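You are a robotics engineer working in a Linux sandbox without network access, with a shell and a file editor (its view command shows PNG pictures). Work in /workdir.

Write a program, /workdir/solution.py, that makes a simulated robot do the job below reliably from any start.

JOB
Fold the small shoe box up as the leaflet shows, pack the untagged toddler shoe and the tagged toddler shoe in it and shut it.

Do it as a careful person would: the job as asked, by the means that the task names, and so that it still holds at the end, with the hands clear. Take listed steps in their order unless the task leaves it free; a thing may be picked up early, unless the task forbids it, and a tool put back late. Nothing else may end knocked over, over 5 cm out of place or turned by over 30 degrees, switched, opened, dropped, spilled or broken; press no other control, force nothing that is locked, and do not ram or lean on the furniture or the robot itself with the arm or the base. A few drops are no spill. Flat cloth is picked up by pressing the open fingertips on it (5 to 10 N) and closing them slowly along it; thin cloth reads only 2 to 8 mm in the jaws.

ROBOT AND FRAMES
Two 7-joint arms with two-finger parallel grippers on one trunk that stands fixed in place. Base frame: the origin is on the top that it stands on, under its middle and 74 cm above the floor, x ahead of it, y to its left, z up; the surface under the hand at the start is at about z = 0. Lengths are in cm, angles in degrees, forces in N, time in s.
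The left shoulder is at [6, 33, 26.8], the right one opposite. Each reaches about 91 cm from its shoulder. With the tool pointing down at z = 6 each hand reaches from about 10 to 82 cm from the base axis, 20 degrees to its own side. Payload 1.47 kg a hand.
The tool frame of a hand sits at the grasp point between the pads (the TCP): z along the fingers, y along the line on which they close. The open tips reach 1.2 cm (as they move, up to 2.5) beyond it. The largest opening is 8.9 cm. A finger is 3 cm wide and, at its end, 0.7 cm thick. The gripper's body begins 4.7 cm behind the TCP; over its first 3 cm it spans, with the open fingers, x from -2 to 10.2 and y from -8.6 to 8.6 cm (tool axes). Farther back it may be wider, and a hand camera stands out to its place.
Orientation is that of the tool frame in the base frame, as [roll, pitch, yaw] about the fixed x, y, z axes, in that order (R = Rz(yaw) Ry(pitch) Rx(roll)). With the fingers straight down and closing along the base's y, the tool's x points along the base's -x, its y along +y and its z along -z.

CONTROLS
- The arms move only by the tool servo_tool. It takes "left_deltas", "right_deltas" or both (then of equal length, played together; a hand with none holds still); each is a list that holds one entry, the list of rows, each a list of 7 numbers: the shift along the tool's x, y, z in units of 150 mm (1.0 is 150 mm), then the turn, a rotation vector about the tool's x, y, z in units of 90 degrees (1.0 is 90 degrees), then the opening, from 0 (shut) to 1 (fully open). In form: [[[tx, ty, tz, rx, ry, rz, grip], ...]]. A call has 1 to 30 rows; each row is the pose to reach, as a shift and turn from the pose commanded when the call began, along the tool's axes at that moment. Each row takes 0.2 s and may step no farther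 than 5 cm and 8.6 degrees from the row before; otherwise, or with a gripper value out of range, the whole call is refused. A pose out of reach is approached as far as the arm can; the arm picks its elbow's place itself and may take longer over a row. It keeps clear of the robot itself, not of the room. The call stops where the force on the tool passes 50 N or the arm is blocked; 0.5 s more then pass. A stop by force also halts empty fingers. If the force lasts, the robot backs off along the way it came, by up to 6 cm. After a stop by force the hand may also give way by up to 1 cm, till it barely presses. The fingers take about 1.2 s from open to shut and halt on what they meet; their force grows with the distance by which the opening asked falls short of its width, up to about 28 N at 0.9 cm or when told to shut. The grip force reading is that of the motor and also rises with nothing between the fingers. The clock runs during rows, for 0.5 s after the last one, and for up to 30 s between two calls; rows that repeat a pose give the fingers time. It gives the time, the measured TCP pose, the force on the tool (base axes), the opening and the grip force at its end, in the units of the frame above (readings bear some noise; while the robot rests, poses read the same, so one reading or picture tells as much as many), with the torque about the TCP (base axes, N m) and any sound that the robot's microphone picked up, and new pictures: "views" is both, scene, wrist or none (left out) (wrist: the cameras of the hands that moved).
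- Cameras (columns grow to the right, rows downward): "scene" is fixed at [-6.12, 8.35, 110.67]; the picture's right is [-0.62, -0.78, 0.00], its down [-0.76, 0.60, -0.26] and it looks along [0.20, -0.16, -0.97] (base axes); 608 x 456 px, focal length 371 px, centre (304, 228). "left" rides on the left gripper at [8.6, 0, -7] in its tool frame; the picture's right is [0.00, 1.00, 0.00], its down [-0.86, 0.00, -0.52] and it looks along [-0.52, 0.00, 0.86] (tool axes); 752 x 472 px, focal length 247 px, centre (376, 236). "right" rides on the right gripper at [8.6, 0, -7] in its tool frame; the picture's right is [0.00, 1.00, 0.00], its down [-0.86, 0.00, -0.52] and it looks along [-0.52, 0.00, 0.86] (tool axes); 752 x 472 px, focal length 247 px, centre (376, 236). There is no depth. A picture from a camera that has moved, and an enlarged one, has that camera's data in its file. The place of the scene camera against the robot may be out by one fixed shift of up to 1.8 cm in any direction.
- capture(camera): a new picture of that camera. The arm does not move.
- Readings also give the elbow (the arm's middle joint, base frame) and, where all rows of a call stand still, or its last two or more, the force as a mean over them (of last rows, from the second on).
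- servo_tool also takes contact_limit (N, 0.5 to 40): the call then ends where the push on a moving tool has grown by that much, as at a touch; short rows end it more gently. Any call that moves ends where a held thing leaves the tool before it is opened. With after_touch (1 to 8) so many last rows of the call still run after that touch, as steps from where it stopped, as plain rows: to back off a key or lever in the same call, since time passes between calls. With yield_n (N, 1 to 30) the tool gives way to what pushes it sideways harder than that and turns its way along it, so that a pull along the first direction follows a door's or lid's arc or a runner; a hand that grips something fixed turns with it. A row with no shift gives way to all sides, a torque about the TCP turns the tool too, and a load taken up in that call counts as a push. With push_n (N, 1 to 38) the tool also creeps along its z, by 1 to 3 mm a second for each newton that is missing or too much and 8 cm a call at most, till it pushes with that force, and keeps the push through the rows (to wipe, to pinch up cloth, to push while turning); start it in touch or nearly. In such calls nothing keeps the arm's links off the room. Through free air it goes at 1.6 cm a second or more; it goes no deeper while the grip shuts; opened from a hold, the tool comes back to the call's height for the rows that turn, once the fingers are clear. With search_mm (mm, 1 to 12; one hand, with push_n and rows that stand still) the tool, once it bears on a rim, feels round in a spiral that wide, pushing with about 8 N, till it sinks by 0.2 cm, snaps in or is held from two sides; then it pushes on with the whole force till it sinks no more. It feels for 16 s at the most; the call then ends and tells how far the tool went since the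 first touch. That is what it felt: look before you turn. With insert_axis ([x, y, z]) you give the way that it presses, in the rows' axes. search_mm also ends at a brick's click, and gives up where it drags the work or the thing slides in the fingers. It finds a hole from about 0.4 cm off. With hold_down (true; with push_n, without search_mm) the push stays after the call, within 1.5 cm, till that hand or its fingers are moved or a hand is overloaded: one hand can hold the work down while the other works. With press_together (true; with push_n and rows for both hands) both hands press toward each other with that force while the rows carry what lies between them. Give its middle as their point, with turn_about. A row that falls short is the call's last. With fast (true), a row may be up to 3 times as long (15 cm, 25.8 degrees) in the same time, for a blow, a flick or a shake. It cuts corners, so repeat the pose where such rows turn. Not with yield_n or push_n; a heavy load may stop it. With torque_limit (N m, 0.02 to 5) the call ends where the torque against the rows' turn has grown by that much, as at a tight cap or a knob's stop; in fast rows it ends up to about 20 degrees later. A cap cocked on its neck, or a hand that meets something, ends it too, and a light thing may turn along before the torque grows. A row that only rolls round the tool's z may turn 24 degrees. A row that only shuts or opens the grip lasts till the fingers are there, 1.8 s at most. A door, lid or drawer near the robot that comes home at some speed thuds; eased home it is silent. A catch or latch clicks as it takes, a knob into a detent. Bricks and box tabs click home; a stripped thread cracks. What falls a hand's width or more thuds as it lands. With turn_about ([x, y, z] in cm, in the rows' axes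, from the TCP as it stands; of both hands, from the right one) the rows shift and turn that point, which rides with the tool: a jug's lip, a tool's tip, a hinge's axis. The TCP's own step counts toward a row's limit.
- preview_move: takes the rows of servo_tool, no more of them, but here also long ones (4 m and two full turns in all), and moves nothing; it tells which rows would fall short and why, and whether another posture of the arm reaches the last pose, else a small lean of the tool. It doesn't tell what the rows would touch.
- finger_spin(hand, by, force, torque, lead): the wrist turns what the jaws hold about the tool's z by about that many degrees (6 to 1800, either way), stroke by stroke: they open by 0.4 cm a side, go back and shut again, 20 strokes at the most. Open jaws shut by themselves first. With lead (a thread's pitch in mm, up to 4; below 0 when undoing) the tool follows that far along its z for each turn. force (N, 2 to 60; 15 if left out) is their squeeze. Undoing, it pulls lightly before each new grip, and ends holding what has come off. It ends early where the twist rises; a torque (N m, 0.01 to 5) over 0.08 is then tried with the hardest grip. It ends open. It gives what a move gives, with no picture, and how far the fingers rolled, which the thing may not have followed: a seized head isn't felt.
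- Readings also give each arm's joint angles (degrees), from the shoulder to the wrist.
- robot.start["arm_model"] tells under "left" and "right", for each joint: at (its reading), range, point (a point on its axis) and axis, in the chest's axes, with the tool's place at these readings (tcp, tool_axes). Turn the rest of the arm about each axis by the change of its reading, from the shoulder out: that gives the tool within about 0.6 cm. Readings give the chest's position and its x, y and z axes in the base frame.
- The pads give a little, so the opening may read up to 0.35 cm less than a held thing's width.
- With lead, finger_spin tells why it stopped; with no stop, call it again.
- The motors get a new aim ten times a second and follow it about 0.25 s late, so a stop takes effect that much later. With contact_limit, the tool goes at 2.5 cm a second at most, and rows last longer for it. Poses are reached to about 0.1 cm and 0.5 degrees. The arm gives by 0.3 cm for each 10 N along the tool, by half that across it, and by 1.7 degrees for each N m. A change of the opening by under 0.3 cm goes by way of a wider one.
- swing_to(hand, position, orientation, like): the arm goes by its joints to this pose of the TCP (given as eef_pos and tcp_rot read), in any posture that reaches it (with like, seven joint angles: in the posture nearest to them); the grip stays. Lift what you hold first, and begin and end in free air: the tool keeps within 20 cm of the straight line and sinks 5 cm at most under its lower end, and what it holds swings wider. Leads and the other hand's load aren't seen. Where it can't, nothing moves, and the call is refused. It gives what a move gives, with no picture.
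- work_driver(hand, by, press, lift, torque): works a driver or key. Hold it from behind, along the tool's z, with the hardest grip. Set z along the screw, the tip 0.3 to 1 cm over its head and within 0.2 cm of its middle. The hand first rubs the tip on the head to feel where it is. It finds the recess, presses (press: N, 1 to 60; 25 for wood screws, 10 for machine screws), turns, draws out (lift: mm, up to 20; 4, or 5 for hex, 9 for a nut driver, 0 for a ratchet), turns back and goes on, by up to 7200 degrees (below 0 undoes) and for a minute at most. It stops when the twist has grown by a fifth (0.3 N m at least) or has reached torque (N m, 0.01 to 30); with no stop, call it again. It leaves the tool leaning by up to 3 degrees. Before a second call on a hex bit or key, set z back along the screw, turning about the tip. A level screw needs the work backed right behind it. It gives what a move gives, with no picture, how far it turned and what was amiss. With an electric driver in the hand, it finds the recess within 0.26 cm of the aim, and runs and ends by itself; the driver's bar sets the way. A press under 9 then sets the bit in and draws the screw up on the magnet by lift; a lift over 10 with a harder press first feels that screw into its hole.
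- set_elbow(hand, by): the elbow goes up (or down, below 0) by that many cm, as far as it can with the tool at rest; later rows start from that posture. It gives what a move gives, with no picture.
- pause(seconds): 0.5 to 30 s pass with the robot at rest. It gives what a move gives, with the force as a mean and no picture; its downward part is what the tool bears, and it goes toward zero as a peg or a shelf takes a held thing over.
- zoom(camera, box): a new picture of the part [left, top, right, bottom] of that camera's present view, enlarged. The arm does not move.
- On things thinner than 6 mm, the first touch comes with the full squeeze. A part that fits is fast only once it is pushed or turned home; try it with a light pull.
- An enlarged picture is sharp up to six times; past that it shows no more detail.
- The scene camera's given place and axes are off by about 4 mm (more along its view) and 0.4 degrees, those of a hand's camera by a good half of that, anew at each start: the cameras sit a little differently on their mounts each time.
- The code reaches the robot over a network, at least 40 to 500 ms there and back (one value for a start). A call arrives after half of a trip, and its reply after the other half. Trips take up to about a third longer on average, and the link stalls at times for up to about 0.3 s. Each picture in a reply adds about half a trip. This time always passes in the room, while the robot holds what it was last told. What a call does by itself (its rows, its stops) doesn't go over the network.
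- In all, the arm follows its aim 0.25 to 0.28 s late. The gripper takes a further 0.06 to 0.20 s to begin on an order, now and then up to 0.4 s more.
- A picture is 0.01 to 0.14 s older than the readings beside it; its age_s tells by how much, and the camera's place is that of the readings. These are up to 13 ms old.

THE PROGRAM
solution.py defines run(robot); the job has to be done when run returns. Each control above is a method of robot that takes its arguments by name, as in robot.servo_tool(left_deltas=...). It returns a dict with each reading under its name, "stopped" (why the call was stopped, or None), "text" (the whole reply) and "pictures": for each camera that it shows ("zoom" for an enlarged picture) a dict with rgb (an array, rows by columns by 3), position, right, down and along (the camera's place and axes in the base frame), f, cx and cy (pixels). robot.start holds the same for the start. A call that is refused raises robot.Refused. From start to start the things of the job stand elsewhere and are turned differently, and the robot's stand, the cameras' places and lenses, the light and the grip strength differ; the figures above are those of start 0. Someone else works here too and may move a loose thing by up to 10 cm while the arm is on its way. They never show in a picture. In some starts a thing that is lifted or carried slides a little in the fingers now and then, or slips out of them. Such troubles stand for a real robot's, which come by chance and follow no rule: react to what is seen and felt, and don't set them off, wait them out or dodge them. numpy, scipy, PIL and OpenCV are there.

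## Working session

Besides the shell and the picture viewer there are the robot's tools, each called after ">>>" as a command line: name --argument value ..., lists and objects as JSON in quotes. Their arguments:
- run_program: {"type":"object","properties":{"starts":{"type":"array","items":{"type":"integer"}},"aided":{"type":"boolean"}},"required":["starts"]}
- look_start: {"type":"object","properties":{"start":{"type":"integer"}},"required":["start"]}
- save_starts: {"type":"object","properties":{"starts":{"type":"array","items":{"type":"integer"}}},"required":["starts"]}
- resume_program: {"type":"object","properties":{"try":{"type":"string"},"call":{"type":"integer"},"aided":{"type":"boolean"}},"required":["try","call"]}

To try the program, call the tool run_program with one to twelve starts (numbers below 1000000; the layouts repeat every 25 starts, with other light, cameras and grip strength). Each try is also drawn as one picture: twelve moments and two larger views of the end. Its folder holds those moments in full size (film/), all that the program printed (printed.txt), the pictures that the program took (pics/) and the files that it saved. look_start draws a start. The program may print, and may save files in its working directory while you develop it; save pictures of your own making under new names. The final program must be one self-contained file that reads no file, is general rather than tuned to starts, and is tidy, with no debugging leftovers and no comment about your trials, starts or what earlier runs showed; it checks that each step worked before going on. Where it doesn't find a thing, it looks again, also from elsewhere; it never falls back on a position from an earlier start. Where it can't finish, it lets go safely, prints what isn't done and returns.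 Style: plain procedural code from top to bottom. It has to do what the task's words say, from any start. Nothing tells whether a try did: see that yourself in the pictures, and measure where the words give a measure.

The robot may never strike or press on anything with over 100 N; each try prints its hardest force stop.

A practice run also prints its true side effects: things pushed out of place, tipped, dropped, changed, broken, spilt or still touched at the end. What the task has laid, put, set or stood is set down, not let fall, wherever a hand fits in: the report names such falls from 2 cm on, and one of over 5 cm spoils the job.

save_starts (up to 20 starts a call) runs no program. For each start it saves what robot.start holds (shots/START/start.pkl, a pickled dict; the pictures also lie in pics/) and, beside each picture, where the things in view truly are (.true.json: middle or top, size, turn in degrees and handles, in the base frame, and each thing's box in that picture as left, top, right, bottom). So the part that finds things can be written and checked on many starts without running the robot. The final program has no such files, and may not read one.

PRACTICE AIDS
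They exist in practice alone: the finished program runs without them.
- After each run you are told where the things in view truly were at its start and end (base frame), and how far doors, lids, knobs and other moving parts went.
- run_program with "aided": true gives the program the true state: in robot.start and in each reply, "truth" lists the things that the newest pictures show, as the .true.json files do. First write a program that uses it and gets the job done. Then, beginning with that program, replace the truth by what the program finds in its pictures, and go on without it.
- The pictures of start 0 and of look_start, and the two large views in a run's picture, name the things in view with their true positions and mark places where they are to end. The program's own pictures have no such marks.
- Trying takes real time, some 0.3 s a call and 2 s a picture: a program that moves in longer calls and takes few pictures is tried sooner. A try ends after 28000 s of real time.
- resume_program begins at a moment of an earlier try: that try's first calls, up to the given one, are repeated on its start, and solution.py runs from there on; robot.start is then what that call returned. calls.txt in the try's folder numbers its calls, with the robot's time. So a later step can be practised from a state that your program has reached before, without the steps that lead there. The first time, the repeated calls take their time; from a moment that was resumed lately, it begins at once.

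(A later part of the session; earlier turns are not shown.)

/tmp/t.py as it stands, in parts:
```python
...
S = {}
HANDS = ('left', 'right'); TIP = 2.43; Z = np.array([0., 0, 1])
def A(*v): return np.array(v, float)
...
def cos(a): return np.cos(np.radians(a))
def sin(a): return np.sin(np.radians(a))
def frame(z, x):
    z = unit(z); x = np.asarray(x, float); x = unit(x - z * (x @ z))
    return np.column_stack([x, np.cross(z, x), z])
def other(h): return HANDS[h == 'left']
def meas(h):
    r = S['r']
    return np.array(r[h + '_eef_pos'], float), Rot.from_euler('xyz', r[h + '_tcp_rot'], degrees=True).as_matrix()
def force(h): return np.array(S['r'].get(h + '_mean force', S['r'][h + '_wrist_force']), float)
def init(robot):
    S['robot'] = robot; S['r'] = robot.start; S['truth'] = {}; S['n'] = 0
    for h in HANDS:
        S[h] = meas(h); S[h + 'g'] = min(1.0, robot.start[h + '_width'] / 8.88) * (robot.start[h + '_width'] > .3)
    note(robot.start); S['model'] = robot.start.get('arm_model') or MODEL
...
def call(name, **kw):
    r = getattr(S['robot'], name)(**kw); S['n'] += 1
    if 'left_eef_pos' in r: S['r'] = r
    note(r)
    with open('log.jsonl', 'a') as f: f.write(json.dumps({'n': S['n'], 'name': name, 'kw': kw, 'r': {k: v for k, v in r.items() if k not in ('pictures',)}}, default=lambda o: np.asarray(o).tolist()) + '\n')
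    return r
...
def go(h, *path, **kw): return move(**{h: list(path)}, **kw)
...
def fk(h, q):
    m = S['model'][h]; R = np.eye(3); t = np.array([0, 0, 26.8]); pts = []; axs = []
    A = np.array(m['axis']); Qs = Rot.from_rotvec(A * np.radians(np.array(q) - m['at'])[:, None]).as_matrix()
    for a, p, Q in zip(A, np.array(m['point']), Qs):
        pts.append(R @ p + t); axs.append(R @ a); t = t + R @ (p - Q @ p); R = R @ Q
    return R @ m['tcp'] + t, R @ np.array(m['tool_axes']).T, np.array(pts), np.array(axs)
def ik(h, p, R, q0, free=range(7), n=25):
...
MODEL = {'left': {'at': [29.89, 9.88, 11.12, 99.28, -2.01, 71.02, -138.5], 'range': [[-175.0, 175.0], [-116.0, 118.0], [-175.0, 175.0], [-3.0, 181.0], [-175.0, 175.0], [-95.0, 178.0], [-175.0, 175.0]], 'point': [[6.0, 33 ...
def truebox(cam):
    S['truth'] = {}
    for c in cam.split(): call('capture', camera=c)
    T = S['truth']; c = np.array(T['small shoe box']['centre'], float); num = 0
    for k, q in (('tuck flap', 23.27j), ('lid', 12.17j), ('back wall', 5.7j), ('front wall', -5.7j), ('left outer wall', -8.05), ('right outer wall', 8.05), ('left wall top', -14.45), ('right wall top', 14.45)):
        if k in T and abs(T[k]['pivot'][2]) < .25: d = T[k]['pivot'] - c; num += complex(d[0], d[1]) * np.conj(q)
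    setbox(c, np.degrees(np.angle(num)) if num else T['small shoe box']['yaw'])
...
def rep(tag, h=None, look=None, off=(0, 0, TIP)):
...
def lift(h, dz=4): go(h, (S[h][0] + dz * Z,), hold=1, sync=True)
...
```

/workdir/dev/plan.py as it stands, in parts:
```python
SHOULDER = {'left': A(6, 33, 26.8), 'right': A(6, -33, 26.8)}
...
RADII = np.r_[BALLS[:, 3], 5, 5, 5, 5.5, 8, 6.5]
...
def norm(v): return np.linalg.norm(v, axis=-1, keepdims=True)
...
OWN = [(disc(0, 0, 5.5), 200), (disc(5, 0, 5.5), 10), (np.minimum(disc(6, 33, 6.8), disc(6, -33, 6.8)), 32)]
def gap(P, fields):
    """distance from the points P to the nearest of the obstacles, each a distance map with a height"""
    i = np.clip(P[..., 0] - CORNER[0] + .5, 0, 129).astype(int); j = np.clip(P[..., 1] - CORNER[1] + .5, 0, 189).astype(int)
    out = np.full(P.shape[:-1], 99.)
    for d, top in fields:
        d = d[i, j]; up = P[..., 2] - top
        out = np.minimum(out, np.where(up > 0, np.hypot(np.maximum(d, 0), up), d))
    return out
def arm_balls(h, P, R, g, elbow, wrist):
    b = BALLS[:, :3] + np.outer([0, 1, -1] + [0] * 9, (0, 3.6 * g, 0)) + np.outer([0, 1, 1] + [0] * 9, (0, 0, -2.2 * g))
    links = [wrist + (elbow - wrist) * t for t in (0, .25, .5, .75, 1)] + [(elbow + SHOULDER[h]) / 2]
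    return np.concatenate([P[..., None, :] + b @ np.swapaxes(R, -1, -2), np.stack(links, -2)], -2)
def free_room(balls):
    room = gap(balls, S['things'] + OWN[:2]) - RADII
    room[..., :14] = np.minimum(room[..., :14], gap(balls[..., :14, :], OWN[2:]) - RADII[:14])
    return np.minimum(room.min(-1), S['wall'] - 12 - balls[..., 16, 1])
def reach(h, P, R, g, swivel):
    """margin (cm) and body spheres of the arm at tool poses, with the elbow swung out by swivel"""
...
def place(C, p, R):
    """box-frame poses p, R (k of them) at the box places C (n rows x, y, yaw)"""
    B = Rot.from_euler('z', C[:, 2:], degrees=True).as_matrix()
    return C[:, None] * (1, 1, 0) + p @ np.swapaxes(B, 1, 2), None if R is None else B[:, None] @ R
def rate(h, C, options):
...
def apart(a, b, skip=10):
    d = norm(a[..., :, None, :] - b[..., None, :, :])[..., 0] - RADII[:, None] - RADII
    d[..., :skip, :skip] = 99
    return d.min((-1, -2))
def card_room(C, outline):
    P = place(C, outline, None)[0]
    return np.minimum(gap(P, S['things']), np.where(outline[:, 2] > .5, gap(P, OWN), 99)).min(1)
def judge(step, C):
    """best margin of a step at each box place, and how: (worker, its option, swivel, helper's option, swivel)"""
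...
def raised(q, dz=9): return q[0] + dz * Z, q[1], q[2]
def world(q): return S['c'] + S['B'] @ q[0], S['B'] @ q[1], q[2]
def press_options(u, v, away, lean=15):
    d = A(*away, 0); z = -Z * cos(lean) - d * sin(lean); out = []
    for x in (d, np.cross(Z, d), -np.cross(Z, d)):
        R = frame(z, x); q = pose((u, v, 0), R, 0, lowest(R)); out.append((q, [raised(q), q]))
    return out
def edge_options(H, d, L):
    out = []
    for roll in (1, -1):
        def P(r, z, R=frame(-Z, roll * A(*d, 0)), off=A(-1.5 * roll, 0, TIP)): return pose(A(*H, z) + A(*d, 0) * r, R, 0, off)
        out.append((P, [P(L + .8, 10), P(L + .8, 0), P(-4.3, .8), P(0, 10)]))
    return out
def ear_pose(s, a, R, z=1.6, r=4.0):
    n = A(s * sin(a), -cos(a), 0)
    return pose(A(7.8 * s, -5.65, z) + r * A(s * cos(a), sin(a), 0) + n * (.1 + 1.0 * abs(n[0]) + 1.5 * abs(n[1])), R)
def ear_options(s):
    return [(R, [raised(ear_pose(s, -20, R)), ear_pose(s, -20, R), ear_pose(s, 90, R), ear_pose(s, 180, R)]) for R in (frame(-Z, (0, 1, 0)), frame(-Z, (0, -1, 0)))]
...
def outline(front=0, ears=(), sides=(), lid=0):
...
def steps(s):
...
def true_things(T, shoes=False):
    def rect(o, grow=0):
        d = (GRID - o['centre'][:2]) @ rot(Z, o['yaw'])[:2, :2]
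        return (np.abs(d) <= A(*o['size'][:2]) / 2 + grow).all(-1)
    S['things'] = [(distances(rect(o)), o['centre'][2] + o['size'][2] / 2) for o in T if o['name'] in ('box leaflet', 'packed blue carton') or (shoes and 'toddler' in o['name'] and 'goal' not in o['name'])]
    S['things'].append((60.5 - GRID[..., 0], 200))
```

```bash
cd /workdir; cat dev/plan.py; cat dev/t1.py; cat dev/e14.py; cat lg.py; cat dev/mk.sh
```

```text
SHOULDER = {'left': A(6, 33, 26.8), 'right': A(6, -33, 26.8)}
BALLS = A((0, 0, .5, 1.8), (0, 3.2, -3.6, 2), (0, -3.2, -3.6, 2), (.4, 2.3, -7.5, 3.3), (.4, -2.3, -7.5, 3.3), (0, 1.3, -12.5, 4), (0, -1.3, -12.5, 4),
          (-4.3, 0, -10.2, 2.3), (9.2, 0, -8.3, 2.4), (5.8, 0, -11, 1.3), (0, 0, -18.5, 4.2), (0, 0, -24.7, 4.8))
RADII = np.r_[BALLS[:, 3], 5, 5, 5, 5.5, 8, 6.5]
CORNER = A(-40, -90)
GRID = np.stack(np.meshgrid(np.arange(130), np.arange(190), indexing='ij'), -1) + CORNER
def norm(v): return np.linalg.norm(v, axis=-1, keepdims=True)
def dot(a, b): return (a * b).sum(-1, keepdims=True)
def square(v, z):
    v = v - dot(v, z) * z
    return v / (norm(v) + 1e-9)
def tip(g): return -3.2 + np.sqrt(5.7 ** 2 - (g * 4.44 - .85) ** 2)
def distances(mask):
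    return cv2.distanceTransform((~mask).astype(np.uint8), cv2.DIST_L2, 5) - cv2.distanceTransform(mask.astype(np.uint8), cv2.DIST_L2, 5) - .5 + mask
def disc(x, y, r): return norm(GRID - (x, y))[..., 0] - r
OWN = [(disc(0, 0, 5.5), 200), (disc(5, 0, 5.5), 10), (np.minimum(disc(6, 33, 6.8), disc(6, -33, 6.8)), 32)]
def gap(P, fields):
    """distance from the points P to the nearest of the obstacles, each a distance map with a height"""
    i = np.clip(P[..., 0] - CORNER[0] + .5, 0, 129).astype(int); j = np.clip(P[..., 1] - CORNER[1] + .5, 0, 189).astype(int)
    out = np.full(P.shape[:-1], 99.)
    for d, top in fields:
        d = d[i, j]; up = P[..., 2] - top
        out = np.minimum(out, np.where(up > 0, np.hypot(np.maximum(d, 0), up), d))
    return out
def arm_balls(h, P, R, g, elbow, wrist):
    b = BALLS[:, :3] + np.outer([0, 1, -1] + [0] * 9, (0, 3.6 * g, 0)) + np.outer([0, 1, 1] + [0] * 9, (0, 0, -2.2 * g))
    links = [wrist + (elbow - wrist) * t for t in (0, .25, .5, .75, 1)] + [(elbow + SHOULDER[h]) / 2]
    return np.concatenate([P[..., None, :] + b @ np.swapaxes(R, -1, -2), np.stack(links, -2)], -2)
def free_room(balls):
    room = gap(balls, S['things'] + OWN[:2]) - RADII
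    room[..., :14] = np.minimum(room[..., :14], gap(balls[..., :14, :], OWN[2:]) - RADII[:14])
    return np.minimum(room.min(-1), S['wall'] - 12 - balls[..., 16, 1])
def reach(h, P, R, g, swivel):
    """margin (cm) and body spheres of the arm at tool poses, with the elbow swung out by swivel"""
    z = R[..., 2]; flange = P - 24.68 * z; m = square((flange - SHOULDER[h]) * (1, 1, 0), z)
    for _ in range(4):
        d = flange - 7.6 * m - SHOULDER[h]; D = norm(d); a = d / D; n = square(Z, a)
        n = n * cos(swivel) + np.cross(a, n) * sin(swivel)
        al = np.arccos(np.clip((D * D - 346.5) / (59.54 * D), -1, 1)); be = np.arccos(np.clip((D * D + 346.5) / (70.22 * D), -1, 1)) + .2225
        f = a * np.cos(be) - n * np.sin(be); f = f - dot(f, z) * z
        m = square(f * np.sign(dot(f, m)) + .15 * m, z)
    balls = arm_balls(h, P, R, g, SHOULDER[h] + 29.77 * (a * np.cos(al) + n * np.sin(al)), SHOULDER[h] + d)
    roll = np.degrees(np.arctan2(dot(m, R[..., 1]), dot(m, R[..., 0])))[..., 0]
    return np.minimum(np.minimum(D[..., 0] - 14.5, 63.5 - D[..., 0]), free_room(balls)), roll, balls
def place(C, p, R):
    """box-frame poses p, R (k of them) at the box places C (n rows x, y, yaw)"""
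    B = Rot.from_euler('z', C[:, 2:], degrees=True).as_matrix()
    return C[:, None] * (1, 1, 0) + p @ np.swapaxes(B, 1, 2), None if R is None else B[:, None] @ R
def rate(h, C, options):
    best = np.full(len(C), -99.); pick = np.zeros((len(C), 2), int); body = np.zeros((len(C), len(options[0][1]), len(RADII), 3))
    for k, (_, keys) in enumerate(options):
        P, R = place(C, A(*[q[0] for q in keys]), A(*[q[1] for q in keys]))
        for swivel in (0, -30, 30):
            m, roll, balls = reach(h, P, R, max(q[2] for q in keys), swivel)
            roll = np.abs(np.degrees(np.unwrap(np.radians(roll), axis=1))).max(1)
            m = np.minimum(np.minimum(m.min(1), (170 - roll) / 5), 4) - abs(swivel) / 40
            up = m > best; best[up] = m[up]; pick[up] = k, swivel; body[up] = balls[up]
    return best, pick, body
def apart(a, b, skip=10):
    d = norm(a[..., :, None, :] - b[..., None, :, :])[..., 0] - RADII[:, None] - RADII
    d[..., :skip, :skip] = 99
    return d.min((-1, -2))
def card_room(C, outline):
    P = place(C, outline, None)[0]
    return np.minimum(gap(P, S['things']), np.where(outline[:, 2] > .5, gap(P, OWN), 99)).min(1)
def judge(step, C):
    """best margin of a step at each box place, and how: (worker, its option, swivel, helper's option, swivel)"""
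    outline, work, aid = step
    card = card_room(C, outline); out = np.full(len(C), -99.); how = np.zeros((len(C), 5), int); ok = np.flatnonzero(card > -1)
    for i, h in enumerate(HANDS):
        m, pick, body = rate(h, C[ok], work); k = np.flatnonzero(m > -3)
        m2, pick2, body2 = rate(other(h), C[ok[k]], aid)
        m = np.min([m[k], m2, apart(body[k], body2[:, -1:]).min(1), card[ok[k]] + 1], 0); up = m > out[ok[k]]
        out[ok[k[up]]] = m[up]; how[ok[k[up]]] = np.c_[np.full(len(k), i), pick[k], pick2][up]
    return out, how
PLACES = np.stack(np.meshgrid(np.arange(12, 47, 2.), np.arange(-20, 45, 2.), np.arange(-180, 180, 10.), indexing='ij'), -1).reshape(-1, 3)

def pose(pt, R, g=0, off=None): return A(*pt) - R @ (A(0, 0, tip(g)) if off is None else off), R, g
def raised(q, dz=9): return q[0] + dz * Z, q[1], q[2]
def world(q): return S['c'] + S['B'] @ q[0], S['B'] @ q[1], q[2]
def press_options(u, v, away, lean=15):
    d = A(*away, 0); z = -Z * cos(lean) - d * sin(lean); out = []
    for x in (d, np.cross(Z, d), -np.cross(Z, d)):
        R = frame(z, x); q = pose((u, v, 0), R, 0, lowest(R)); out.append((q, [raised(q), q]))
    return out
def edge_options(H, d, L):
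    out = []
    for roll in (1, -1):
        def P(r, z, R=frame(-Z, roll * A(*d, 0)), off=A(-1.5 * roll, 0, TIP)): return pose(A(*H, z) + A(*d, 0) * r, R, 0, off)
        out.append((P, [P(L + .8, 10), P(L + .8, 0), P(-4.3, .8), P(0, 10)]))
    return out
def ear_pose(s, a, R, z=1.6, r=4.0):
    n = A(s * sin(a), -cos(a), 0)
    return pose(A(7.8 * s, -5.65, z) + r * A(s * cos(a), sin(a), 0) + n * (.1 + 1.0 * abs(n[0]) + 1.5 * abs(n[1])), R)
def ear_options(s):
    return [(R, [raised(ear_pose(s, -20, R)), ear_pose(s, -20, R), ear_pose(s, 90, R), ear_pose(s, 180, R)]) for R in (frame(-Z, (0, 1, 0)), frame(-Z, (0, -1, 0)))]
def handle_pose(s, a, g=0, back=0, lean=45, lag=25):
    R = frame((0, -sin(lean), -cos(lean)), (0, -1, 0)); Q = rot((1, 0, 0), a)
    mid = A(7.72 * s, 5.7, .09) + Q @ A(0, 3.9, 3.0)
    R = rot((1, 0, 0), a - lag * np.clip((a - 55) / 35, 0, 1)) @ R
    return pose(mid + R[:, 2] * (1.5 - back), R, g)
def jaws(s, u, z, lean, w):
    R = frame((-s * sin(lean), 0, -cos(lean)), (0, -1, 0))
    return pose(A(s * u, -.6, z) + w / 2 * A(-s * cos(lean), 0, sin(lean)), R, w / 8.88)
def outline(front=0, ears=(), sides=(), lid=0):
    pts = []
    def edge(*c):
        for a, b in zip(c, c[1:]): pts.extend(np.linspace(a, b, int(np.linalg.norm(A(*a) - b) / 3) + 2))
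    for s in (1, -1):
        m = lambda *c: edge(*[(s * u, v, z) for u, v, z in c])
        m((0, -12, 0), (12, -12, 0), (13.2, -10, 0), (13.2, -6, 0)) if front == 0 else None
        if front: m((0, -5.7, 6), (13.2 if front == 1 else 8, -5.7, 6), (8, 0, 6))
        if s in sides: m((8, -5.8, 2), (15.3, -5.8, 3), (15.3, 5.8, 3), (8, 5.8, 2))
        elif 2 * s in sides: m((8.2, -5.8, 6), (8.2, 5.8, 6))
        else: m((8, -5.8, 0), (21.5, -5.4, 0), (21.5, 5.4, 0), (13, 5.8, 0))
        m((8, 6, 5), (8, 12, 5)) if s in ears else m((13.2, 6, 0), (13.2, 11, 0))
        if lid < 2: m((7.3, 12.5, 0), (11, 14.5, lid), (13, 17, lid), (13, 21, lid), (7.3, 23, lid), (7, 28, lid), (5, 29.4, lid), (0, 29.4, lid))
        if lid: m((0, 5.7, 7), (7.3, 5.7, 7), (13, 5.7, 11))
    return A(*pts)
def steps(s):
    T = {}
    T['front'] = (outline(), edge_options((3, -5.7), (0, -1), 6.3), press_options(3, 10.5, (0, 1)))
    for k in (1, -1):
        T['ear', k] = (outline(1), ear_options(k), press_options(0, 10.5, (0, 1)))
        T['back ear', k] = (outline(2, (-k,))if k == s else outline(2), edge_options((7.8 * k, 8.3), (k, 0), 5.4), press_options(-4.2 * k, 8.3, (-k, 0)))
    T['side'] = (outline(2, (1, -1)), edge_options((14.75 * s, 0), (s, 0), 6.6), press_options(0, 0, (-s, 0)))
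    roll = [(s, [raised(jaws(s, 16.5, 1, 35, 8.8)), jaws(s, 16.5, 1, 35, 8.8), jaws(s, 8.2, 5, 35, 8.8), jaws(s, 8.2, 2.5, 0, 1)])]
    T['lock'] = (outline(2, (1, -1), (s,), 1), roll, [(s, [raised(handle_pose(-s, 0, .3, 4), 5), handle_pose(-s, 0), handle_pose(-s, 50), handle_pose(-s, 90)])])
    return T
def true_things(T, shoes=False):
    def rect(o, grow=0):
        d = (GRID - o['centre'][:2]) @ rot(Z, o['yaw'])[:2, :2]
        return (np.abs(d) <= A(*o['size'][:2]) / 2 + grow).all(-1)
    S['things'] = [(distances(rect(o)), o['centre'][2] + o['size'][2] / 2) for o in T if o['name'] in ('box leaflet', 'packed blue carton') or (shoes and 'toddler' in o['name'] and 'goal' not in o['name'])]
    S['things'].append((60.5 - GRID[..., 0], 200))
import json,glob,time,sys
def truth(k):
    T={}
    for f in glob.glob(f'/workdir/shots/{k}/pics/*.true.json'):
        j=json.load(open(f))
        for o in (j if isinstance(j,list) else j.get('things',j.get('truth',[]))): T[o['name'],tuple(o.get('centre',()))]=o
    return list(T.values())
for k in (5,6,10,0):
    T=truth(k)
    if k==0: T.append(dict(name='box leaflet',centre=[49.1,-41.5,13.3],yaw=-98,size=[42,19.3,26.5]))
    if k in(5,6): T.append(dict(name='packed blue carton',centre=[52,57,11],yaw=-92,size=[19,23,7.3]))
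    print(k,[(o['name'],o['size']) for o in T if o['name'] in('box leaflet','packed blue carton')])
    true_things(T); S['wall']={0:49,10:59}.get(k,69)
    for s in (1,-1):
        M={}
        for n,st in steps(s).items():
            t=time.time(); m,how=judge(st,PLACES); M[n]=m; i=m.argmax()
            print('  ',s,n,(m>0).sum(),(m>1.5).sum(),PLACES[i],'%.1f'%m[i],how[i],'%.1fs'%(time.time()-t))
        a=np.min(list(M.values()),0); i=a.argmax(); print(' all',(a>0).sum(),PLACES[i],a[i])
def run(robot):
    init(robot); truebox('scene'); print(S['c'],S['yaw'])
    def drag(u,v,g,n,d,dy,sp):
        R=frame(-Z,[0,1,0]); c0,y0=S['c'],S['yaw']
        travel('right',*at((u,v,.9),R,g),z=8)
        go('right',(None,),hold=7,push_n=n); z=here('right')[2]; f=force('right'); w0=S['r']['right_width']; path=[]
        for t in np.linspace(0,1,5)[1:]:
            setbox(c0+A(*d,0)*t,y0+dy*t); path.append(at((u,v,z),R,g))
        r=go('right',*path,v=sp,w=sp*3,push_n=n); f2=force('right'); w1=S['r']['right_width']
        lift('right',6); S['truth']={}; truebox('scene right')
        print('g',g,'n',n,'sp',sp,'z %.2f'%z,f,f2,w0,w1,'asked',d,dy,'got',(S['c']-c0)[:2],'%.1f'%(S['yaw']-y0))
    drag(0,15,.65,6,(5,0),10,.5)
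    drag(0,15,.65,6,(-4,0),-10,1.5)
    drag(0,15,.65,3,(4,0),10,.5)
    drag(0,15,.65,10,(-4,0),-10,.5)
    drag(0,15,0,6,(4,0),10,.5)
    drag(0,9,.65,6,(4,0),0,.25)
import json,sys,glob,numpy as np
np.set_printoptions(precision=2,suppress=True,linewidth=200)
d=sorted(glob.glob('/workdir/runs/*'))[-1]
a,b=int(sys.argv[1]),int(sys.argv[2]); hs=sys.argv[3:] or ['left','right']
for l in map(json.loads,open(d+'/log.jsonl')):
    r=l['r']
    if a<=l['n']<=b and 'left_eef_pos' in r:
        print(l['n'],r['t'],''.join(k[0] for k in l['kw'] if 'delt' in k),*[('%s %s F%s w%s'%(r[h+'_eef_pos'],r[h+'_tcp_rot'],r.get(h+'_mean force',r[h+'_wrist_force']),r[h+'_width'])).replace(',','') for h in hs],(r['stopped'] or '')[:30])
#!/bin/bash
cd /workdir/dev; cat lib2.py "$@" > /workdir/solution.py; python3 -m py_compile /workdir/solution.py
```

View /workdir/start0/pics/000_scene.png

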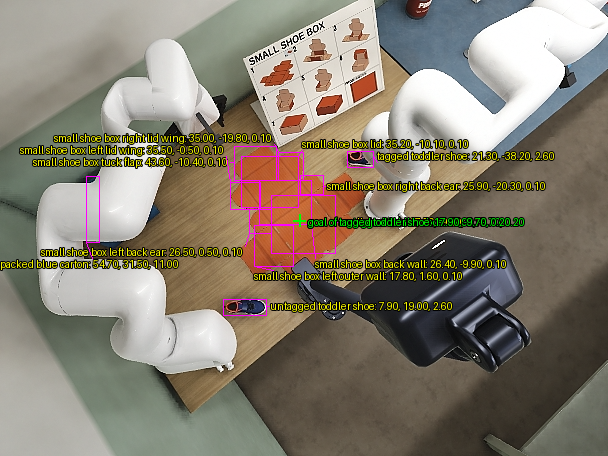

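```bash
cd /workdir; ls runs; ls runs/023_start10; ls runs/023_start10/film; ls shots shots/3 shots/3/pics; ls pics | head; cat shots/3/pics/*scene.true.json | head -c 3000
```

```text
002_start0
003_start0
004_start0
005_start0
006_start0
007_start0
008_start0
009_start1
010_start1
011_start1
012_start1
013_start1
014_start1
015_start1
016_start1
017_start0
018_start0
019_start0
020_start0
021_start0
022_start10
023_start10
calls.txt
film
film.png
log.jsonl
pics
printed.txt
solution.py
00_0s.png
01_0s.png
02_14s.png
03_15s.png
04_23s.png
05_31s.png
06_38s.png
07_40s.png
08_51s.png
09_57s.png
10_62s.png
11_63s.png
shots:
0
1
10
11
12
2
3
4
5
6
7
8
9

shots/3:
pics
start.pkl

shots/3/pics:
000_left.json
000_left.png
000_left.true.json
000_right.json
000_right.png
000_right.true.json
000_scene.json
000_scene.png
000_scene.true.json
{"time_s": 0.0, "things": [{"name": "small shoe box", "centre": [1.4, 16.4, 0.1], "size": [16.1, 11.4, 0.2], "yaw": -82.0, "tilt": 0, "foot_top_z": [0.0, 0.2], "box": [178, 288, 266, 352]}, {"name": "untagged toddler shoe", "centre": [28.9, 31.4, 2.6], "size": [4.6, 11.6, 5.1], "yaw": 81.0, "tilt": 0, "foot_top_z": [0.0, 5.1], "box": [253, 206, 294, 239]}, {"name": "small shoe box inside", "top": [1.8, 16.5, 0.2], "size": [12.2, 8.8], "yaw": -82.0}, {"name": "tagged toddler shoe", "centre": [18.9, -9.1, 2.6], "size": [4.6, 11.6, 5.1], "yaw": 171.0, "tilt": 0, "foot_top_z": [0.0, 5.1], "box": [340, 317, 352, 349]}, {"name": "packed blue carton", "centre": [49.7, 56.5, 11.0], "size": [17.8, 13.4, 7.3], "yaw": -92.0, "tilt": 0, "foot_top_z": [7.3, 14.6], "box": [235, 88, 312, 155]}, {"name": "box leaflet", "centre": [44.4, -17.2, 13.3], "size": [42.0, 19.3, 26.5], "yaw": -95.0, "tilt": 0, "foot_top_z": [0.0, 26.5], "box": [371, 168, 597, 399]}, {"name":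 "packed blue carton", "centre": [49.5, 57.0, 3.7], "size": [17.8, 13.4, 7.3], "yaw": -87.0, "tilt": 0, "foot_top_z": [0.0, 7.3], "box": [234, 126, 310, 175]}, {"name": "small shoe box tuck flap", "centre": [27.3, 20.1, 0.1], "handles": [[29.4, 20.4, 0.1]], "moves": "turns", "axis": [0.14, -0.99, 0.0], "pivot": [24.4, 19.7, 0.1], "now": -0.0, "shut_open": [90.0, 0.0], "box": [270, 239, 324, 277]}, {"name": "small shoe box right lid wing", "centre": [20.3, 9.3, 0.1], "handles": [[21.8, 7.1, 0.1]], "moves": "turns", "axis": [-0.99, -0.14, 0.0], "pivot": [19.8, 11.7, 0.1], "now": 0.0, "shut_open": [90.0, 0.0], "box": [283, 279, 325, 309]}, {"name": "small shoe box lid", "centre": [18.9, 18.9, 0.1], "moves": "turns", "axis": [0.14, -0.99, 0.0], "pivot": [13.4, 18.1, 0.1], "now": -0.0, "shut_open": [90.0, 0.0], "box": [237, 249, 314, 306]}, {"name": "small shoe box right back ear", "centre": [11.5, 7.4, 0.1], "handles": [[11.4, 5.4, 0.1]], "moves": "turns", "axis": [-0.99, -0.14, 0.0], "pivot": [11.3, 9.9, 0.1], "now": 0.0, "shut_open": [90.0, 0.0], "box": [266, 308, 297, 327]}, {"name": "small shoe box left lid wing", "centre": [17.7, 28.5, 0.1], "handles": [[18.5, 31.0, 0.1]], "moves": "turns", "axis": [0.99, 0.14, 0.0], "pivot": [17.8, 26.0, 0.1], "now": 0.0, "shut_open": [90.0, 0.0], "box": [233, 244, 267, 274]}]}
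```

```bash
cd /workdir
cat > dev/lay.py <<'E'
import json,glob
def truth(k):
    T={}
    for f in glob.glob(f'/workdir/shots/{k}/pics/*.true.json'):
        for o in json.load(open(f))['things']: T[o['name'],tuple(o.get('centre',()))]=o
    return list(T.values())
if __name__=='__main__':
  for k in range(13):
    print(k,'; '.join('%s %s %s'%(o['name'].replace('toddler shoe','').replace('small shoe ','').replace('packed blue ','').replace('box leaflet','leaf'),o['centre'][:2],o['yaw']) for o in sorted(truth(k),key=lambda o:o['name']) if 'yaw' in o and 'centre' in o and 'goal' not in o['name']))
E
python3 dev/lay.py
```

```text
0 cell lid [22.5, -94.0] -90.0; heel light [15.5, -94.0] -95.0; carton [54.7, 31.5] -92.0; shank [5.5, -99.0] -98.0; box [17.5, -9.6] -92.0; tagged  [21.3, -38.2] 142.0; untagged  [7.9, 19.0] 142.0
1 leaf [48.7, -28.1] -102.0; carton [54.7, 41.5] -92.0; box [24.3, 4.8] 169.0; tagged  [25.0, -42.8] -26.0; untagged  [24.7, 33.3] 138.0
2 leaf [51.0, -10.7] -90.0; box [11.8, 17.9] -84.0; tagged  [25.3, -12.8] 45.0; untagged  [17.0, 42.8] -82.0
3 leaf [44.4, -17.2] -95.0; carton [49.7, 56.5] -92.0; carton [49.5, 57.0] -87.0; box [1.4, 16.4] -82.0; tagged  [18.9, -9.1] 171.0; untagged  [28.9, 31.4] 81.0
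4 leaf [47.1, -22.3] -82.0; carton [54.7, 51.5] -92.0; carton [54.5, 52.0] -87.0; box [17.0, 13.8] -93.0; tagged  [19.0, -21.1] 3.0; untagged  [25.7, 32.3] 121.0
5 leaf [46.5, -10.1] -89.0; box [2.5, 16.7] -93.0; tagged  [21.3, -10.4] -58.0; untagged  [15.8, 46.5] -124.0
6 leaf [43.6, -16.5] -94.0; box [4.7, 18.1] -88.0; tagged  [16.3, -16.3] 32.0; untagged  [9.7, 52.7] 152.0
7 leaf [52.4, -23.9] -88.0; box [18.7, 16.9] -67.0; tagged  [18.9, -24.9] -107.0; untagged  [20.6, 39.8] 66.0
8 leaf [48.3, -44.4] -86.0; cell lid [22.5, -94.0] -90.0; cell rest [29.0, -94.0] -90.0; heel light [15.5, -94.0] -95.0; carton [54.7, 31.5] -92.0; shank [5.5, -99.0] -98.0; box [11.3, -14.2] -88.0; tagged  [21.2, -37.6] -67.0; untagged  [18.3, 14.1] -162.0
9 leaf [48.2, -26.3] -99.0; carton [54.7, 51.5] -92.0; carton [54.5, 52.0] -87.0; box [12.6, 12.9] -89.0; tagged  [28.1, -21.2] -153.0; untagged  [26.2, 28.0] 92.0
10 leaf [48.7, -33.7] -96.0; carton [54.7, 41.5] -92.0; carton [54.5, 42.0] -87.0; box [17.3, 7.3] -100.0; tagged  [19.4, -31.1] 52.0; untagged  [35.4, 30.7] 63.0
11 leaf [46.9, -15.8] -85.0; box [12.5, 13.7] -78.0; tagged  [20.4, -16.4] -92.0; untagged  [17.1, 48.4] 135.0
12 heel light [15.5, -94.0] -95.0; box [17.4, -12.6] -71.0; tagged  [21.6, -37.0] 128.0; untagged  [17.5, 17.1] -76.0
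```

View /workdir/runs/023_start10/film/11_63s.png

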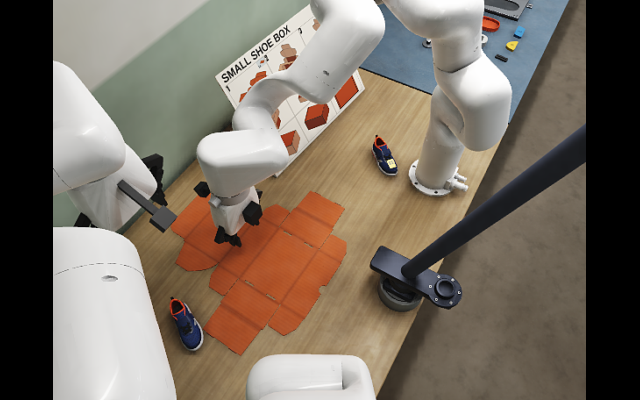

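```bash
cd /workdir/dev; cat > exe.py <<'E'

def joints(h): return A(*S['r'][h + '_joint angles'])
def posture(h, p, R, swivel):
    _, roll, balls = reach(h, p, R, 0, swivel); elbow, wrist = balls[16], balls[12] - SHOULDER[h]
    lo, hi = A(*S['model'][h]['range']).T; s = 1 if h == 'left' else -1; out = []
    for j7 in (-110, 110):
        q = A(-s * np.degrees(np.arctan2(wrist[1], wrist[0])), 0, 0, 120, 0, 60, j7)
        for k in range(40):
            P, Q, pts, axs = fk(h, q); w = 1 if k < 25 else 1e-3
            e = np.r_[(p - P) / 30, Rot.from_matrix(R @ Q.T).as_rotvec(), w * (elbow - pts[3]) / 30]
            J = np.vstack([np.cross(axs, P - pts).T / 30, axs.T, w * np.cross(axs, pts[3] - pts).T / 30 * (np.arange(7) < 3)])
            d = np.linalg.solve(J.T @ J + 1e-3 * np.eye(7), J.T @ e)
            q = np.clip(q + np.degrees(d) * min(1, .4 / (np.abs(d).max() + 1e-9)), lo + 1, hi - 1)
        out.append((np.linalg.norm(e[:6]) * 100 + abs(q[2]) / 90 + abs(q[4]) / 90, tuple(q)))
    return A(*min(out)[1])
def body_at(h, q, g):
    P, R, pts, _ = fk(h, q)
    return arm_balls(h, P, R, g, pts[3], pts[5])
def swing_room(h, qa, qb):
    b = A(*[body_at(h, qa + (qb - qa) * t, S[h + 'g']) for t in np.linspace(0, 1, 3 + int(np.abs(qb - qa).max() / 6))])
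    card = S['c'] + S['card'] @ S['B'].T
    near = (norm(b[:, :12, None] - card)[..., 0].min(-1) - RADII[:12]).min()
    return min(free_room(b).min(), near, (b[..., 2] - RADII).min(), apart(b, body_at(other(h), joints(other(h)), S[other(h) + 'g']), 0).min())
def swing_joints(h, q):
    p, R = fk(h, q)[:2]
    r = call('swing_to', hand=h, position=list(map(float, p)), orientation=list(map(float, Rot.from_matrix(R).as_euler('xyz', degrees=True))), like=list(map(float, q)))
    S[h] = meas(h)
    if r['stopped'] or np.abs(q - joints(h)).max() > 15: print('swing', h, r['stopped'], q, joints(h))
def transfer(h, goal, swivel=0):
    p, R, g = goal; best = (-99,)
    if abs(g - S[h + 'g']) > .01: go(h, (None, None, g))
    q0 = joints(h)
    for up0, up1 in ((0, 0), (0, 8), (8, 0), (8, 8), (8, 16), (16, 8), (16, 16), (24, 24)):
        qa = ik(h, S[h][0] + up0 * Z, S[h][1], q0)[0]; qb = posture(h, p + up1 * Z, R, swivel); m = swing_room(h, qa, qb)
        if m > best[0] + .5: best = (m, up0, up1, qb)
        if m > 2: break
    m, up0, up1, qb = best
    print('   transfer', h, 'room %.1f' % m, up0, up1, qb.round())
    if up0: go(h, (S[h][0] + up0 * Z,), sync=True)
    swing_joints(h, qb)
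    go(h, goal, hold=1, sync=True)
def choose(step, tag=''):
    C = A((*S['c'][:2], S['yaw'])); m, how = judge(step, C); i, k, sw, k2, sw2 = how[0]
    print(tag, 'margin %.1f' % m[0], how[0]); S['card'] = step[0]
    return HANDS[i], step[1][k], sw, step[2][k2], sw2
def press(h, option, swivel, n=16):
    q, keys = option
    transfer(h, world(keys[0]), swivel)
    go(h, world(raised(q, .8)), hold=1, sync=True); go(h, world(q), v=.25, hold=2)
    for k in range(3):
        miss = n - force(h)[2]
        if miss > 2: go(h, (S[h][0] - miss / 28 * Z,), v=.25, hold=2)
def park(h):
    s = 1 if h == 'left' else -1
    transfer(h, (A(30, 28 * s, 32), frame(-Z, (1, 0, 0)), S[h + 'g']))
def edge_lift(h, option, swivel, d, L):
    P0, keys = option; P = lambda r, z: world(P0(r, z))
    transfer(h, world(keys[0]), swivel)
    go(h, P(L + .8, .6), hold=1, sync=True); go(h, P(L + .6, .2), v=.2, hold=1, sync=True); r = L - .5
    for k in range(4):
        go(h, P(r + .9, -.02), P(r + .5, -.06), P(r, -.06), P(r, .45), v=.15, hold=3)
        f = force(h) @ (S['B'] @ A(*d, 0)); print('   catch r=%.2f f=%.1f' % (r, f), force(other(h)))
        if f > 2.5: break
        go(h, P(r + .9, .4), P(r + .6, 0), v=.4); r -= .35
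    return P, r + (f - 5.5) / 15
def flat_fold(step, d, L, tag, top=168, r=4.3):
    h, work, sw, aid, sw2 = choose(step, tag)
    press(other(h), aid, sw2)
    P, L1 = edge_lift(h, work, sw, d, L)
    Q = lambda r, a: P(r * cos(a), r * sin(a))
    go(h, *[Q(L1 + a / 250, a) for a in range(10, 41, 5)], v=.25, hold=2)
    go(h, Q(L1 - .3, 45), *[Q(r, a) for a in np.linspace(50, top, 12)], v=.8, hold=6); rep('  top', h)
    go(h, Q(r, 140), Q(r + .3, 110), Q(r + 1.5, 70), P(2, 9), v=1.5, hold=1, sync=True)
    return h
def known(k):
    import json, glob
    T = {}
    for f in glob.glob(f'/workdir/shots/{k}/pics/*.true.json'):
        for o in json.load(open(f))['things']: T[o['name'], tuple(o.get('centre', ()))] = o
    true_things(list(T.values()), True)
def things10():
    true_things([dict(name='box leaflet', centre=[48.7, -33.7, 13.3], yaw=-96, size=[42, 19.3, 26.5]), dict(name='packed blue carton', centre=[54.7, 41.5, 11], yaw=-92, size=[18, 14, 7.3]),
                 dict(name='toddler', centre=[35.4, 30.7, 2.6], yaw=63, size=[4.6, 11.6, 5.1]), dict(name='toddler', centre=[19.4, -31.1, 2.6], yaw=52, size=[4.6, 11.6, 5.1])], True); S['wall'] = 59
E
cat > t2.py <<'E'
S['model']=MODEL; things10()
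for C in ((26.8,8.4,-91),(28,6,-91),(30,6,-91)):
  for s in (1,-1):
    print(C,s,{n:(round(float(judge(st,A(C))[0][0]),1),*map(int,judge(st,A(C))[1][0])) for n,st in steps(s).items()})
import time; t=time.time()
for sw in (0,30,-30):
  for h in HANDS:
    p,R=A(27,5,8),frame((0.2,0.1,-1),(0,1,0)); q=posture(h,p,R,sw); P,Q,pts,_=fk(h,q); print(h,q,P,pts[3],reach(h,p,R,0,sw)[2][16],reach(h,p,R,0,sw)[1])
print(time.time()-t)
E
cat lib2.py plan.py exe.py t2.py > /tmp/t.py; python3 /tmp/t.py
```

```text
(26.8, 8.4, -91) 1 {'front': (-0.3, 0, 1, 0, 0, 0), ('ear', 1): (0.5, 1, 0, 0, 0, 0), ('back ear', 1): (0.5, 1, 1, 0, 2, 0), ('ear', -1): (-1.0, 1, 0, 30, 0, 0), ('back ear', -1): (0.5, 0, 0, 0, 0, 0), 'side': (0.5, 1, 0, 0, 0, 0), 'lock': (-8.0, 0, 0, 0, 0, 0)}
(26.8, 8.4, -91) -1 {'front': (-0.3, 0, 1, 0, 0, 0), ('ear', 1): (0.5, 1, 0, 0, 0, 0), ('back ear', 1): (0.5, 1, 1, 0, 2, 0), ('ear', -1): (-1.0, 1, 0, 30, 0, 0), ('back ear', -1): (0.5, 0, 0, 0, 0, 0), 'side': (-1.8, 0, 0, 0, 0, 0), 'lock': (-99.0, 0, 0, 0, 0, 0)}
(28, 6, -91) 1 {'front': (0.3, 0, 1, 0, 0, 0), ('ear', 1): (2.5, 1, 0, 0, 0, 0), ('back ear', 1): (0.9, 1, 1, 0, 0, 0), ('ear', -1): (-1.3, 1, 0, 0, 0, 0), ('back ear', -1): (2.4, 0, 1, 0, 1, 0), 'side': (2.5, 1, 0, -30, 0, 0), 'lock': (-8.0, 0, 0, 0, 0, 0)}
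(28, 6, -91) -1 {'front': (0.3, 0, 1, 0, 0, 0), ('ear', 1): (2.5, 1, 0, 0, 0, 0), ('back ear', 1): (0.9, 1, 1, 0, 0, 0), ('ear', -1): (-1.3, 1, 0, 0, 0, 0), ('back ear', -1): (2.4, 0, 1, 0, 1, 0), 'side': (-1.1, 0, 0, 0, 0, 0), 'lock': (-9.3, 1, 0, 0, 0, 0)}
(30, 6, -91) 1 {'front': (0.6, 0, 1, 0, 0, 0), ('ear', 1): (1.5, 1, 0, 0, 0, 0), ('back ear', 1): (-0.9, 1, 1, 0, 0, 0), ('ear', -1): (-0.7, 0, 0, 30, 0, 0), ('back ear', -1): (1.5, 0, 1, 0, 1, 0), 'side': (1.5, 1, 0, 0, 0, 0), 'lock': (-7.8, 0, 0, 0, 0, 0)}
(30, 6, -91) -1 {'front': (0.6, 0, 1, 0, 0, 0), ('ear', 1): (1.5, 1, 0, 0, 0, 0), ('back ear', 1): (-0.9, 1, 1, 0, 0, 0), ('ear', -1): (-0.7, 0, 0, 30, 0, 0), ('back ear', -1): (1.5, 0, 1, 0, 1, 0), 'side': (-1.3, 0, 0, 0, 0, 0), 'lock': (-9.3, 1, 0, 0, 0, 0)}
left [ 57.95  -7.12   0.07 153.12 -22.34  34.84 167.08] [27.  5.  8.] [ 6.84 31.66 56.52] [ 6.84 31.65 56.53] 167.09830748106296
right [ 62.1    3.2    0.17 144.25 -18.74  23.38 -11.64] [27.  5.  8.] [  9.2  -26.91  55.76] [  9.2  -26.91  55.76] 11.673660283385043
left [-15.66 -30.09  79.88 152.59  29.24  36.7  129.14] [27.  5.  8.] [-5.97 24.27 52.62] [-5.97 24.27 52.62] 129.15751764911099
right [-20.13  29.9   82.85 139.67 -61.55  42.3   17.86] [27.  5.  8.] [ 22.04 -33.34  51.88] [ 22.04 -33.33  51.88] -17.840255847907386
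left [ 136.    -29.95  -78.12  149.34  -56.5    53.09 -168.23] [27.  5.  8.] [19.42 38.82 52.72] [19.42 38.81 52.73] -168.2194469252085
right [148.51  30.18 -81.05 141.88  44.4   30.71 -57.52] [27.  5.  8.] [ -4.47 -20.51  51.71] [ -4.46 -20.51  51.71] 57.54031110608471
0.31659531593322754
```

```bash
cd /workdir/dev; cat > diag.py <<'E'
NAMES='tip linkL linkR bodyL bodyR body2L body2R block cam bracket wrist flange C f25 f50 f75 elbow upper'.split()
def why(h,C,keys,sw):
    P,R=place(C,A(*[q[0] for q in keys]),A(*[q[1] for q in keys])); m,roll,b=reach(h,P,R,max(q[2] for q in keys),sw); b=b[0]
    out=[]
    for n,f in [('T%d'%i,[t]) for i,t in enumerate(S['things'])]+[('pole',OWN[:1]),('plate',OWN[1:2]),('base',OWN[2:])]:
        g=gap(b,f)-RADII
        if n=='base': g=g[:,:14]
        k,j=np.unravel_index(g.argmin(),g.shape)
        if g.min()<2: out.append('%s-%s@%d %.1f'%(n,NAMES[j],k,g.min()))
    D=norm(b[:,12]-SHOULDER[h])[:,0]
    if D.min()<16.5 or D.max()>61.5: out.append('D %.1f %.1f'%(D.min(),D.max()))
    r=np.abs(np.degrees(np.unwrap(np.radians(roll[0])))).max()
    if r>160: out.append('roll %.0f'%r)
    if S['wall']-12-b[:,16,1].max()<2: out.append('wall')
    return b,out
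def explain(C,step):
    C=A(C); outline,work,aid=step; print('  card %.1f'%card_room(C,outline)[0])
    for h in HANDS:
        m,pick,_=rate(h,C,work); m2,pick2,_=rate(other(h),C,aid)
        b,o=why(h,C,work[pick[0,0]][1],pick[0,1]); b2,o2=why(other(h),C,aid[pick2[0,0]][1],pick2[0,1])
        d=norm(b[:,:,None]-b2[-1][None,None])[...,0]-RADII[:,None]-RADII; d[:,:10,:10]=99; k,i,j=np.unravel_index(d.argmin(),d.shape)
        print('  ',h,'%.1f'%m[0],pick[0],o,'| aid %.1f'%m2[0],pick2[0],o2,'| apart %.1f %s-%s@%d'%(d.min(),NAMES[i],NAMES[j],k))
E
cat > t2.py <<'E'
S['model']=MODEL; things10()
for n,st in steps(1).items(): print(n); explain((28,6,-91),st)
explain((28,6,-91),steps(-1)['lock'])
E
cat lib2.py plan.py exe.py diag.py t2.py > /tmp/t.py; python3 /tmp/t.py
```

```text
front
  card 1.5
   left 0.3 [1 0] ['pole-block@0 1.7', 'plate-bodyL@1 0.3'] | aid 4.0 [0 0] [] | apart 3.9 flange-f25@2
   right 0.3 [1 0] ['pole-block@0 1.7', 'plate-bodyL@1 0.3'] | aid 4.0 [0 0] [] | apart 2.7 flange-f25@2
('ear', 1)
  card 1.5
   left 4.0 [0 0] [] | aid 4.0 [0 0] [] | apart -1.1 flange-f25@2
   right 4.0 [0 0] [] | aid 4.0 [0 0] [] | apart 5.1 flange-f25@3
('back ear', 1)
  card 1.5
   left 0.9 [1 0] ['T0-body2L@0 0.9'] | aid 4.0 [0 0] [] | apart -8.4 f25-f25@1
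   right 0.9 [1 0] ['T0-body2L@0 0.9'] | aid 4.0 [0 0] [] | apart 1.7 cam-wrist@3
('ear', -1)
  card 1.5
   left -1.6 [0 0] ['base-f25@1 -1.6', 'D 13.4 21.8', 'wall'] | aid 4.0 [0 0] [] | apart 6.4 cam-wrist@3
   right 3.4 [0 0] [] | aid 4.0 [0 0] [] | apart -1.3 flange-f25@2
('back ear', -1)
  card 1.5
   left 3.6 [1 0] [] | aid 3.9 [1 0] [] | apart 2.4 cam-wrist@3
   right 3.6 [1 0] [] | aid 3.9 [1 0] [] | apart -7.1 C-C@2
side
  card 1.5
   left 4.0 [0 0] [] | aid 4.0 [0 0] [] | apart -6.3 f25-f25@1
   right 3.2 [  0 -30] [] | aid 4.0 [0 0] [] | apart 6.0 wrist-block@2
lock
  card 1.5
   left 4.0 [0 0] [] | aid -3.3 [0 0] ['T4-flange@0 -3.3', 'D 42.8 64.0'] | apart -8.0 C-C@3
   right -3.9 [ 0 30] ['base-f25@0 1.2', 'roll 186'] | aid -3.3 [0 0] ['T4-flange@0 -3.3', 'roll 167'] | apart 6.2 linkL-wrist@2
  card 3.5
   left -3.8 [ 0 30] ['T2-linkL@1 1.1', 'roll 185'] | aid -2.3 [0 0] ['T0-f25@1 0.2', 'T4-flange@0 -2.3'] | apart 6.2 linkR-wrist@2
   right -1.4 [0 0] ['T2-linkL@1 1.1', 'D 43.9 64.9'] | aid -2.3 [0 0] ['T4-flange@0 -2.3'] | apart -9.3 f50-f25@0
```

```bash
cd /workdir/dev; cat >> exe.py <<'E'
def sweep_ear(s, top=172):
    h, (R, keys), sw, aid, sw2 = choose((outline(1), ear_options(s), press_options(0, 10.5, (0, 1))), 'ear')
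    press(other(h), aid, sw2)
    transfer(h, world(keys[0]), sw)
    go(h, world(keys[1]), hold=1, sync=True)
    go(h, *[world(ear_pose(s, a, R)) for a in range(-10, 91, 10)], v=.8, hold=1); rep('  90', h, 'scene ' + h)
    go(h, *[world(ear_pose(s, a, R)) for a in np.linspace(100, top, 8)], v=.8, hold=6); rep('  top', h, 'scene ' + h)
    go(h, *[world(ear_pose(s, a, R)) for a in (150, 130, 110)], world(raised(ear_pose(s, 100, R), 9)), v=1.5, hold=1, sync=True); rep('  rest', h, 'scene ' + h)
    return h
E
cat > e15.py <<'E'
def run(robot):
    init(robot); things10(); truebox('scene right'); print(S['c'],S['yaw']); S['card']=outline()
    go('right',(S['right'][0]+10*Z,None,0)); park('right')
    h=flat_fold((outline(), edge_options((-3, -5.7), (0, -1), 6.3), press_options(-3, 10.5, (0, 1))),(0,-1),6.3,'front'); rep('front',h,'scene left right')
    lift(other(h),10); S['card']=outline(1); park(other(h)); park(h); truebox('scene left right')
    h=sweep_ear(1); lift(other(h),10); rep('end',h,'scene left right')
E
./mk.sh plan.py exe.py e15.py
```

```text
(no output)
```

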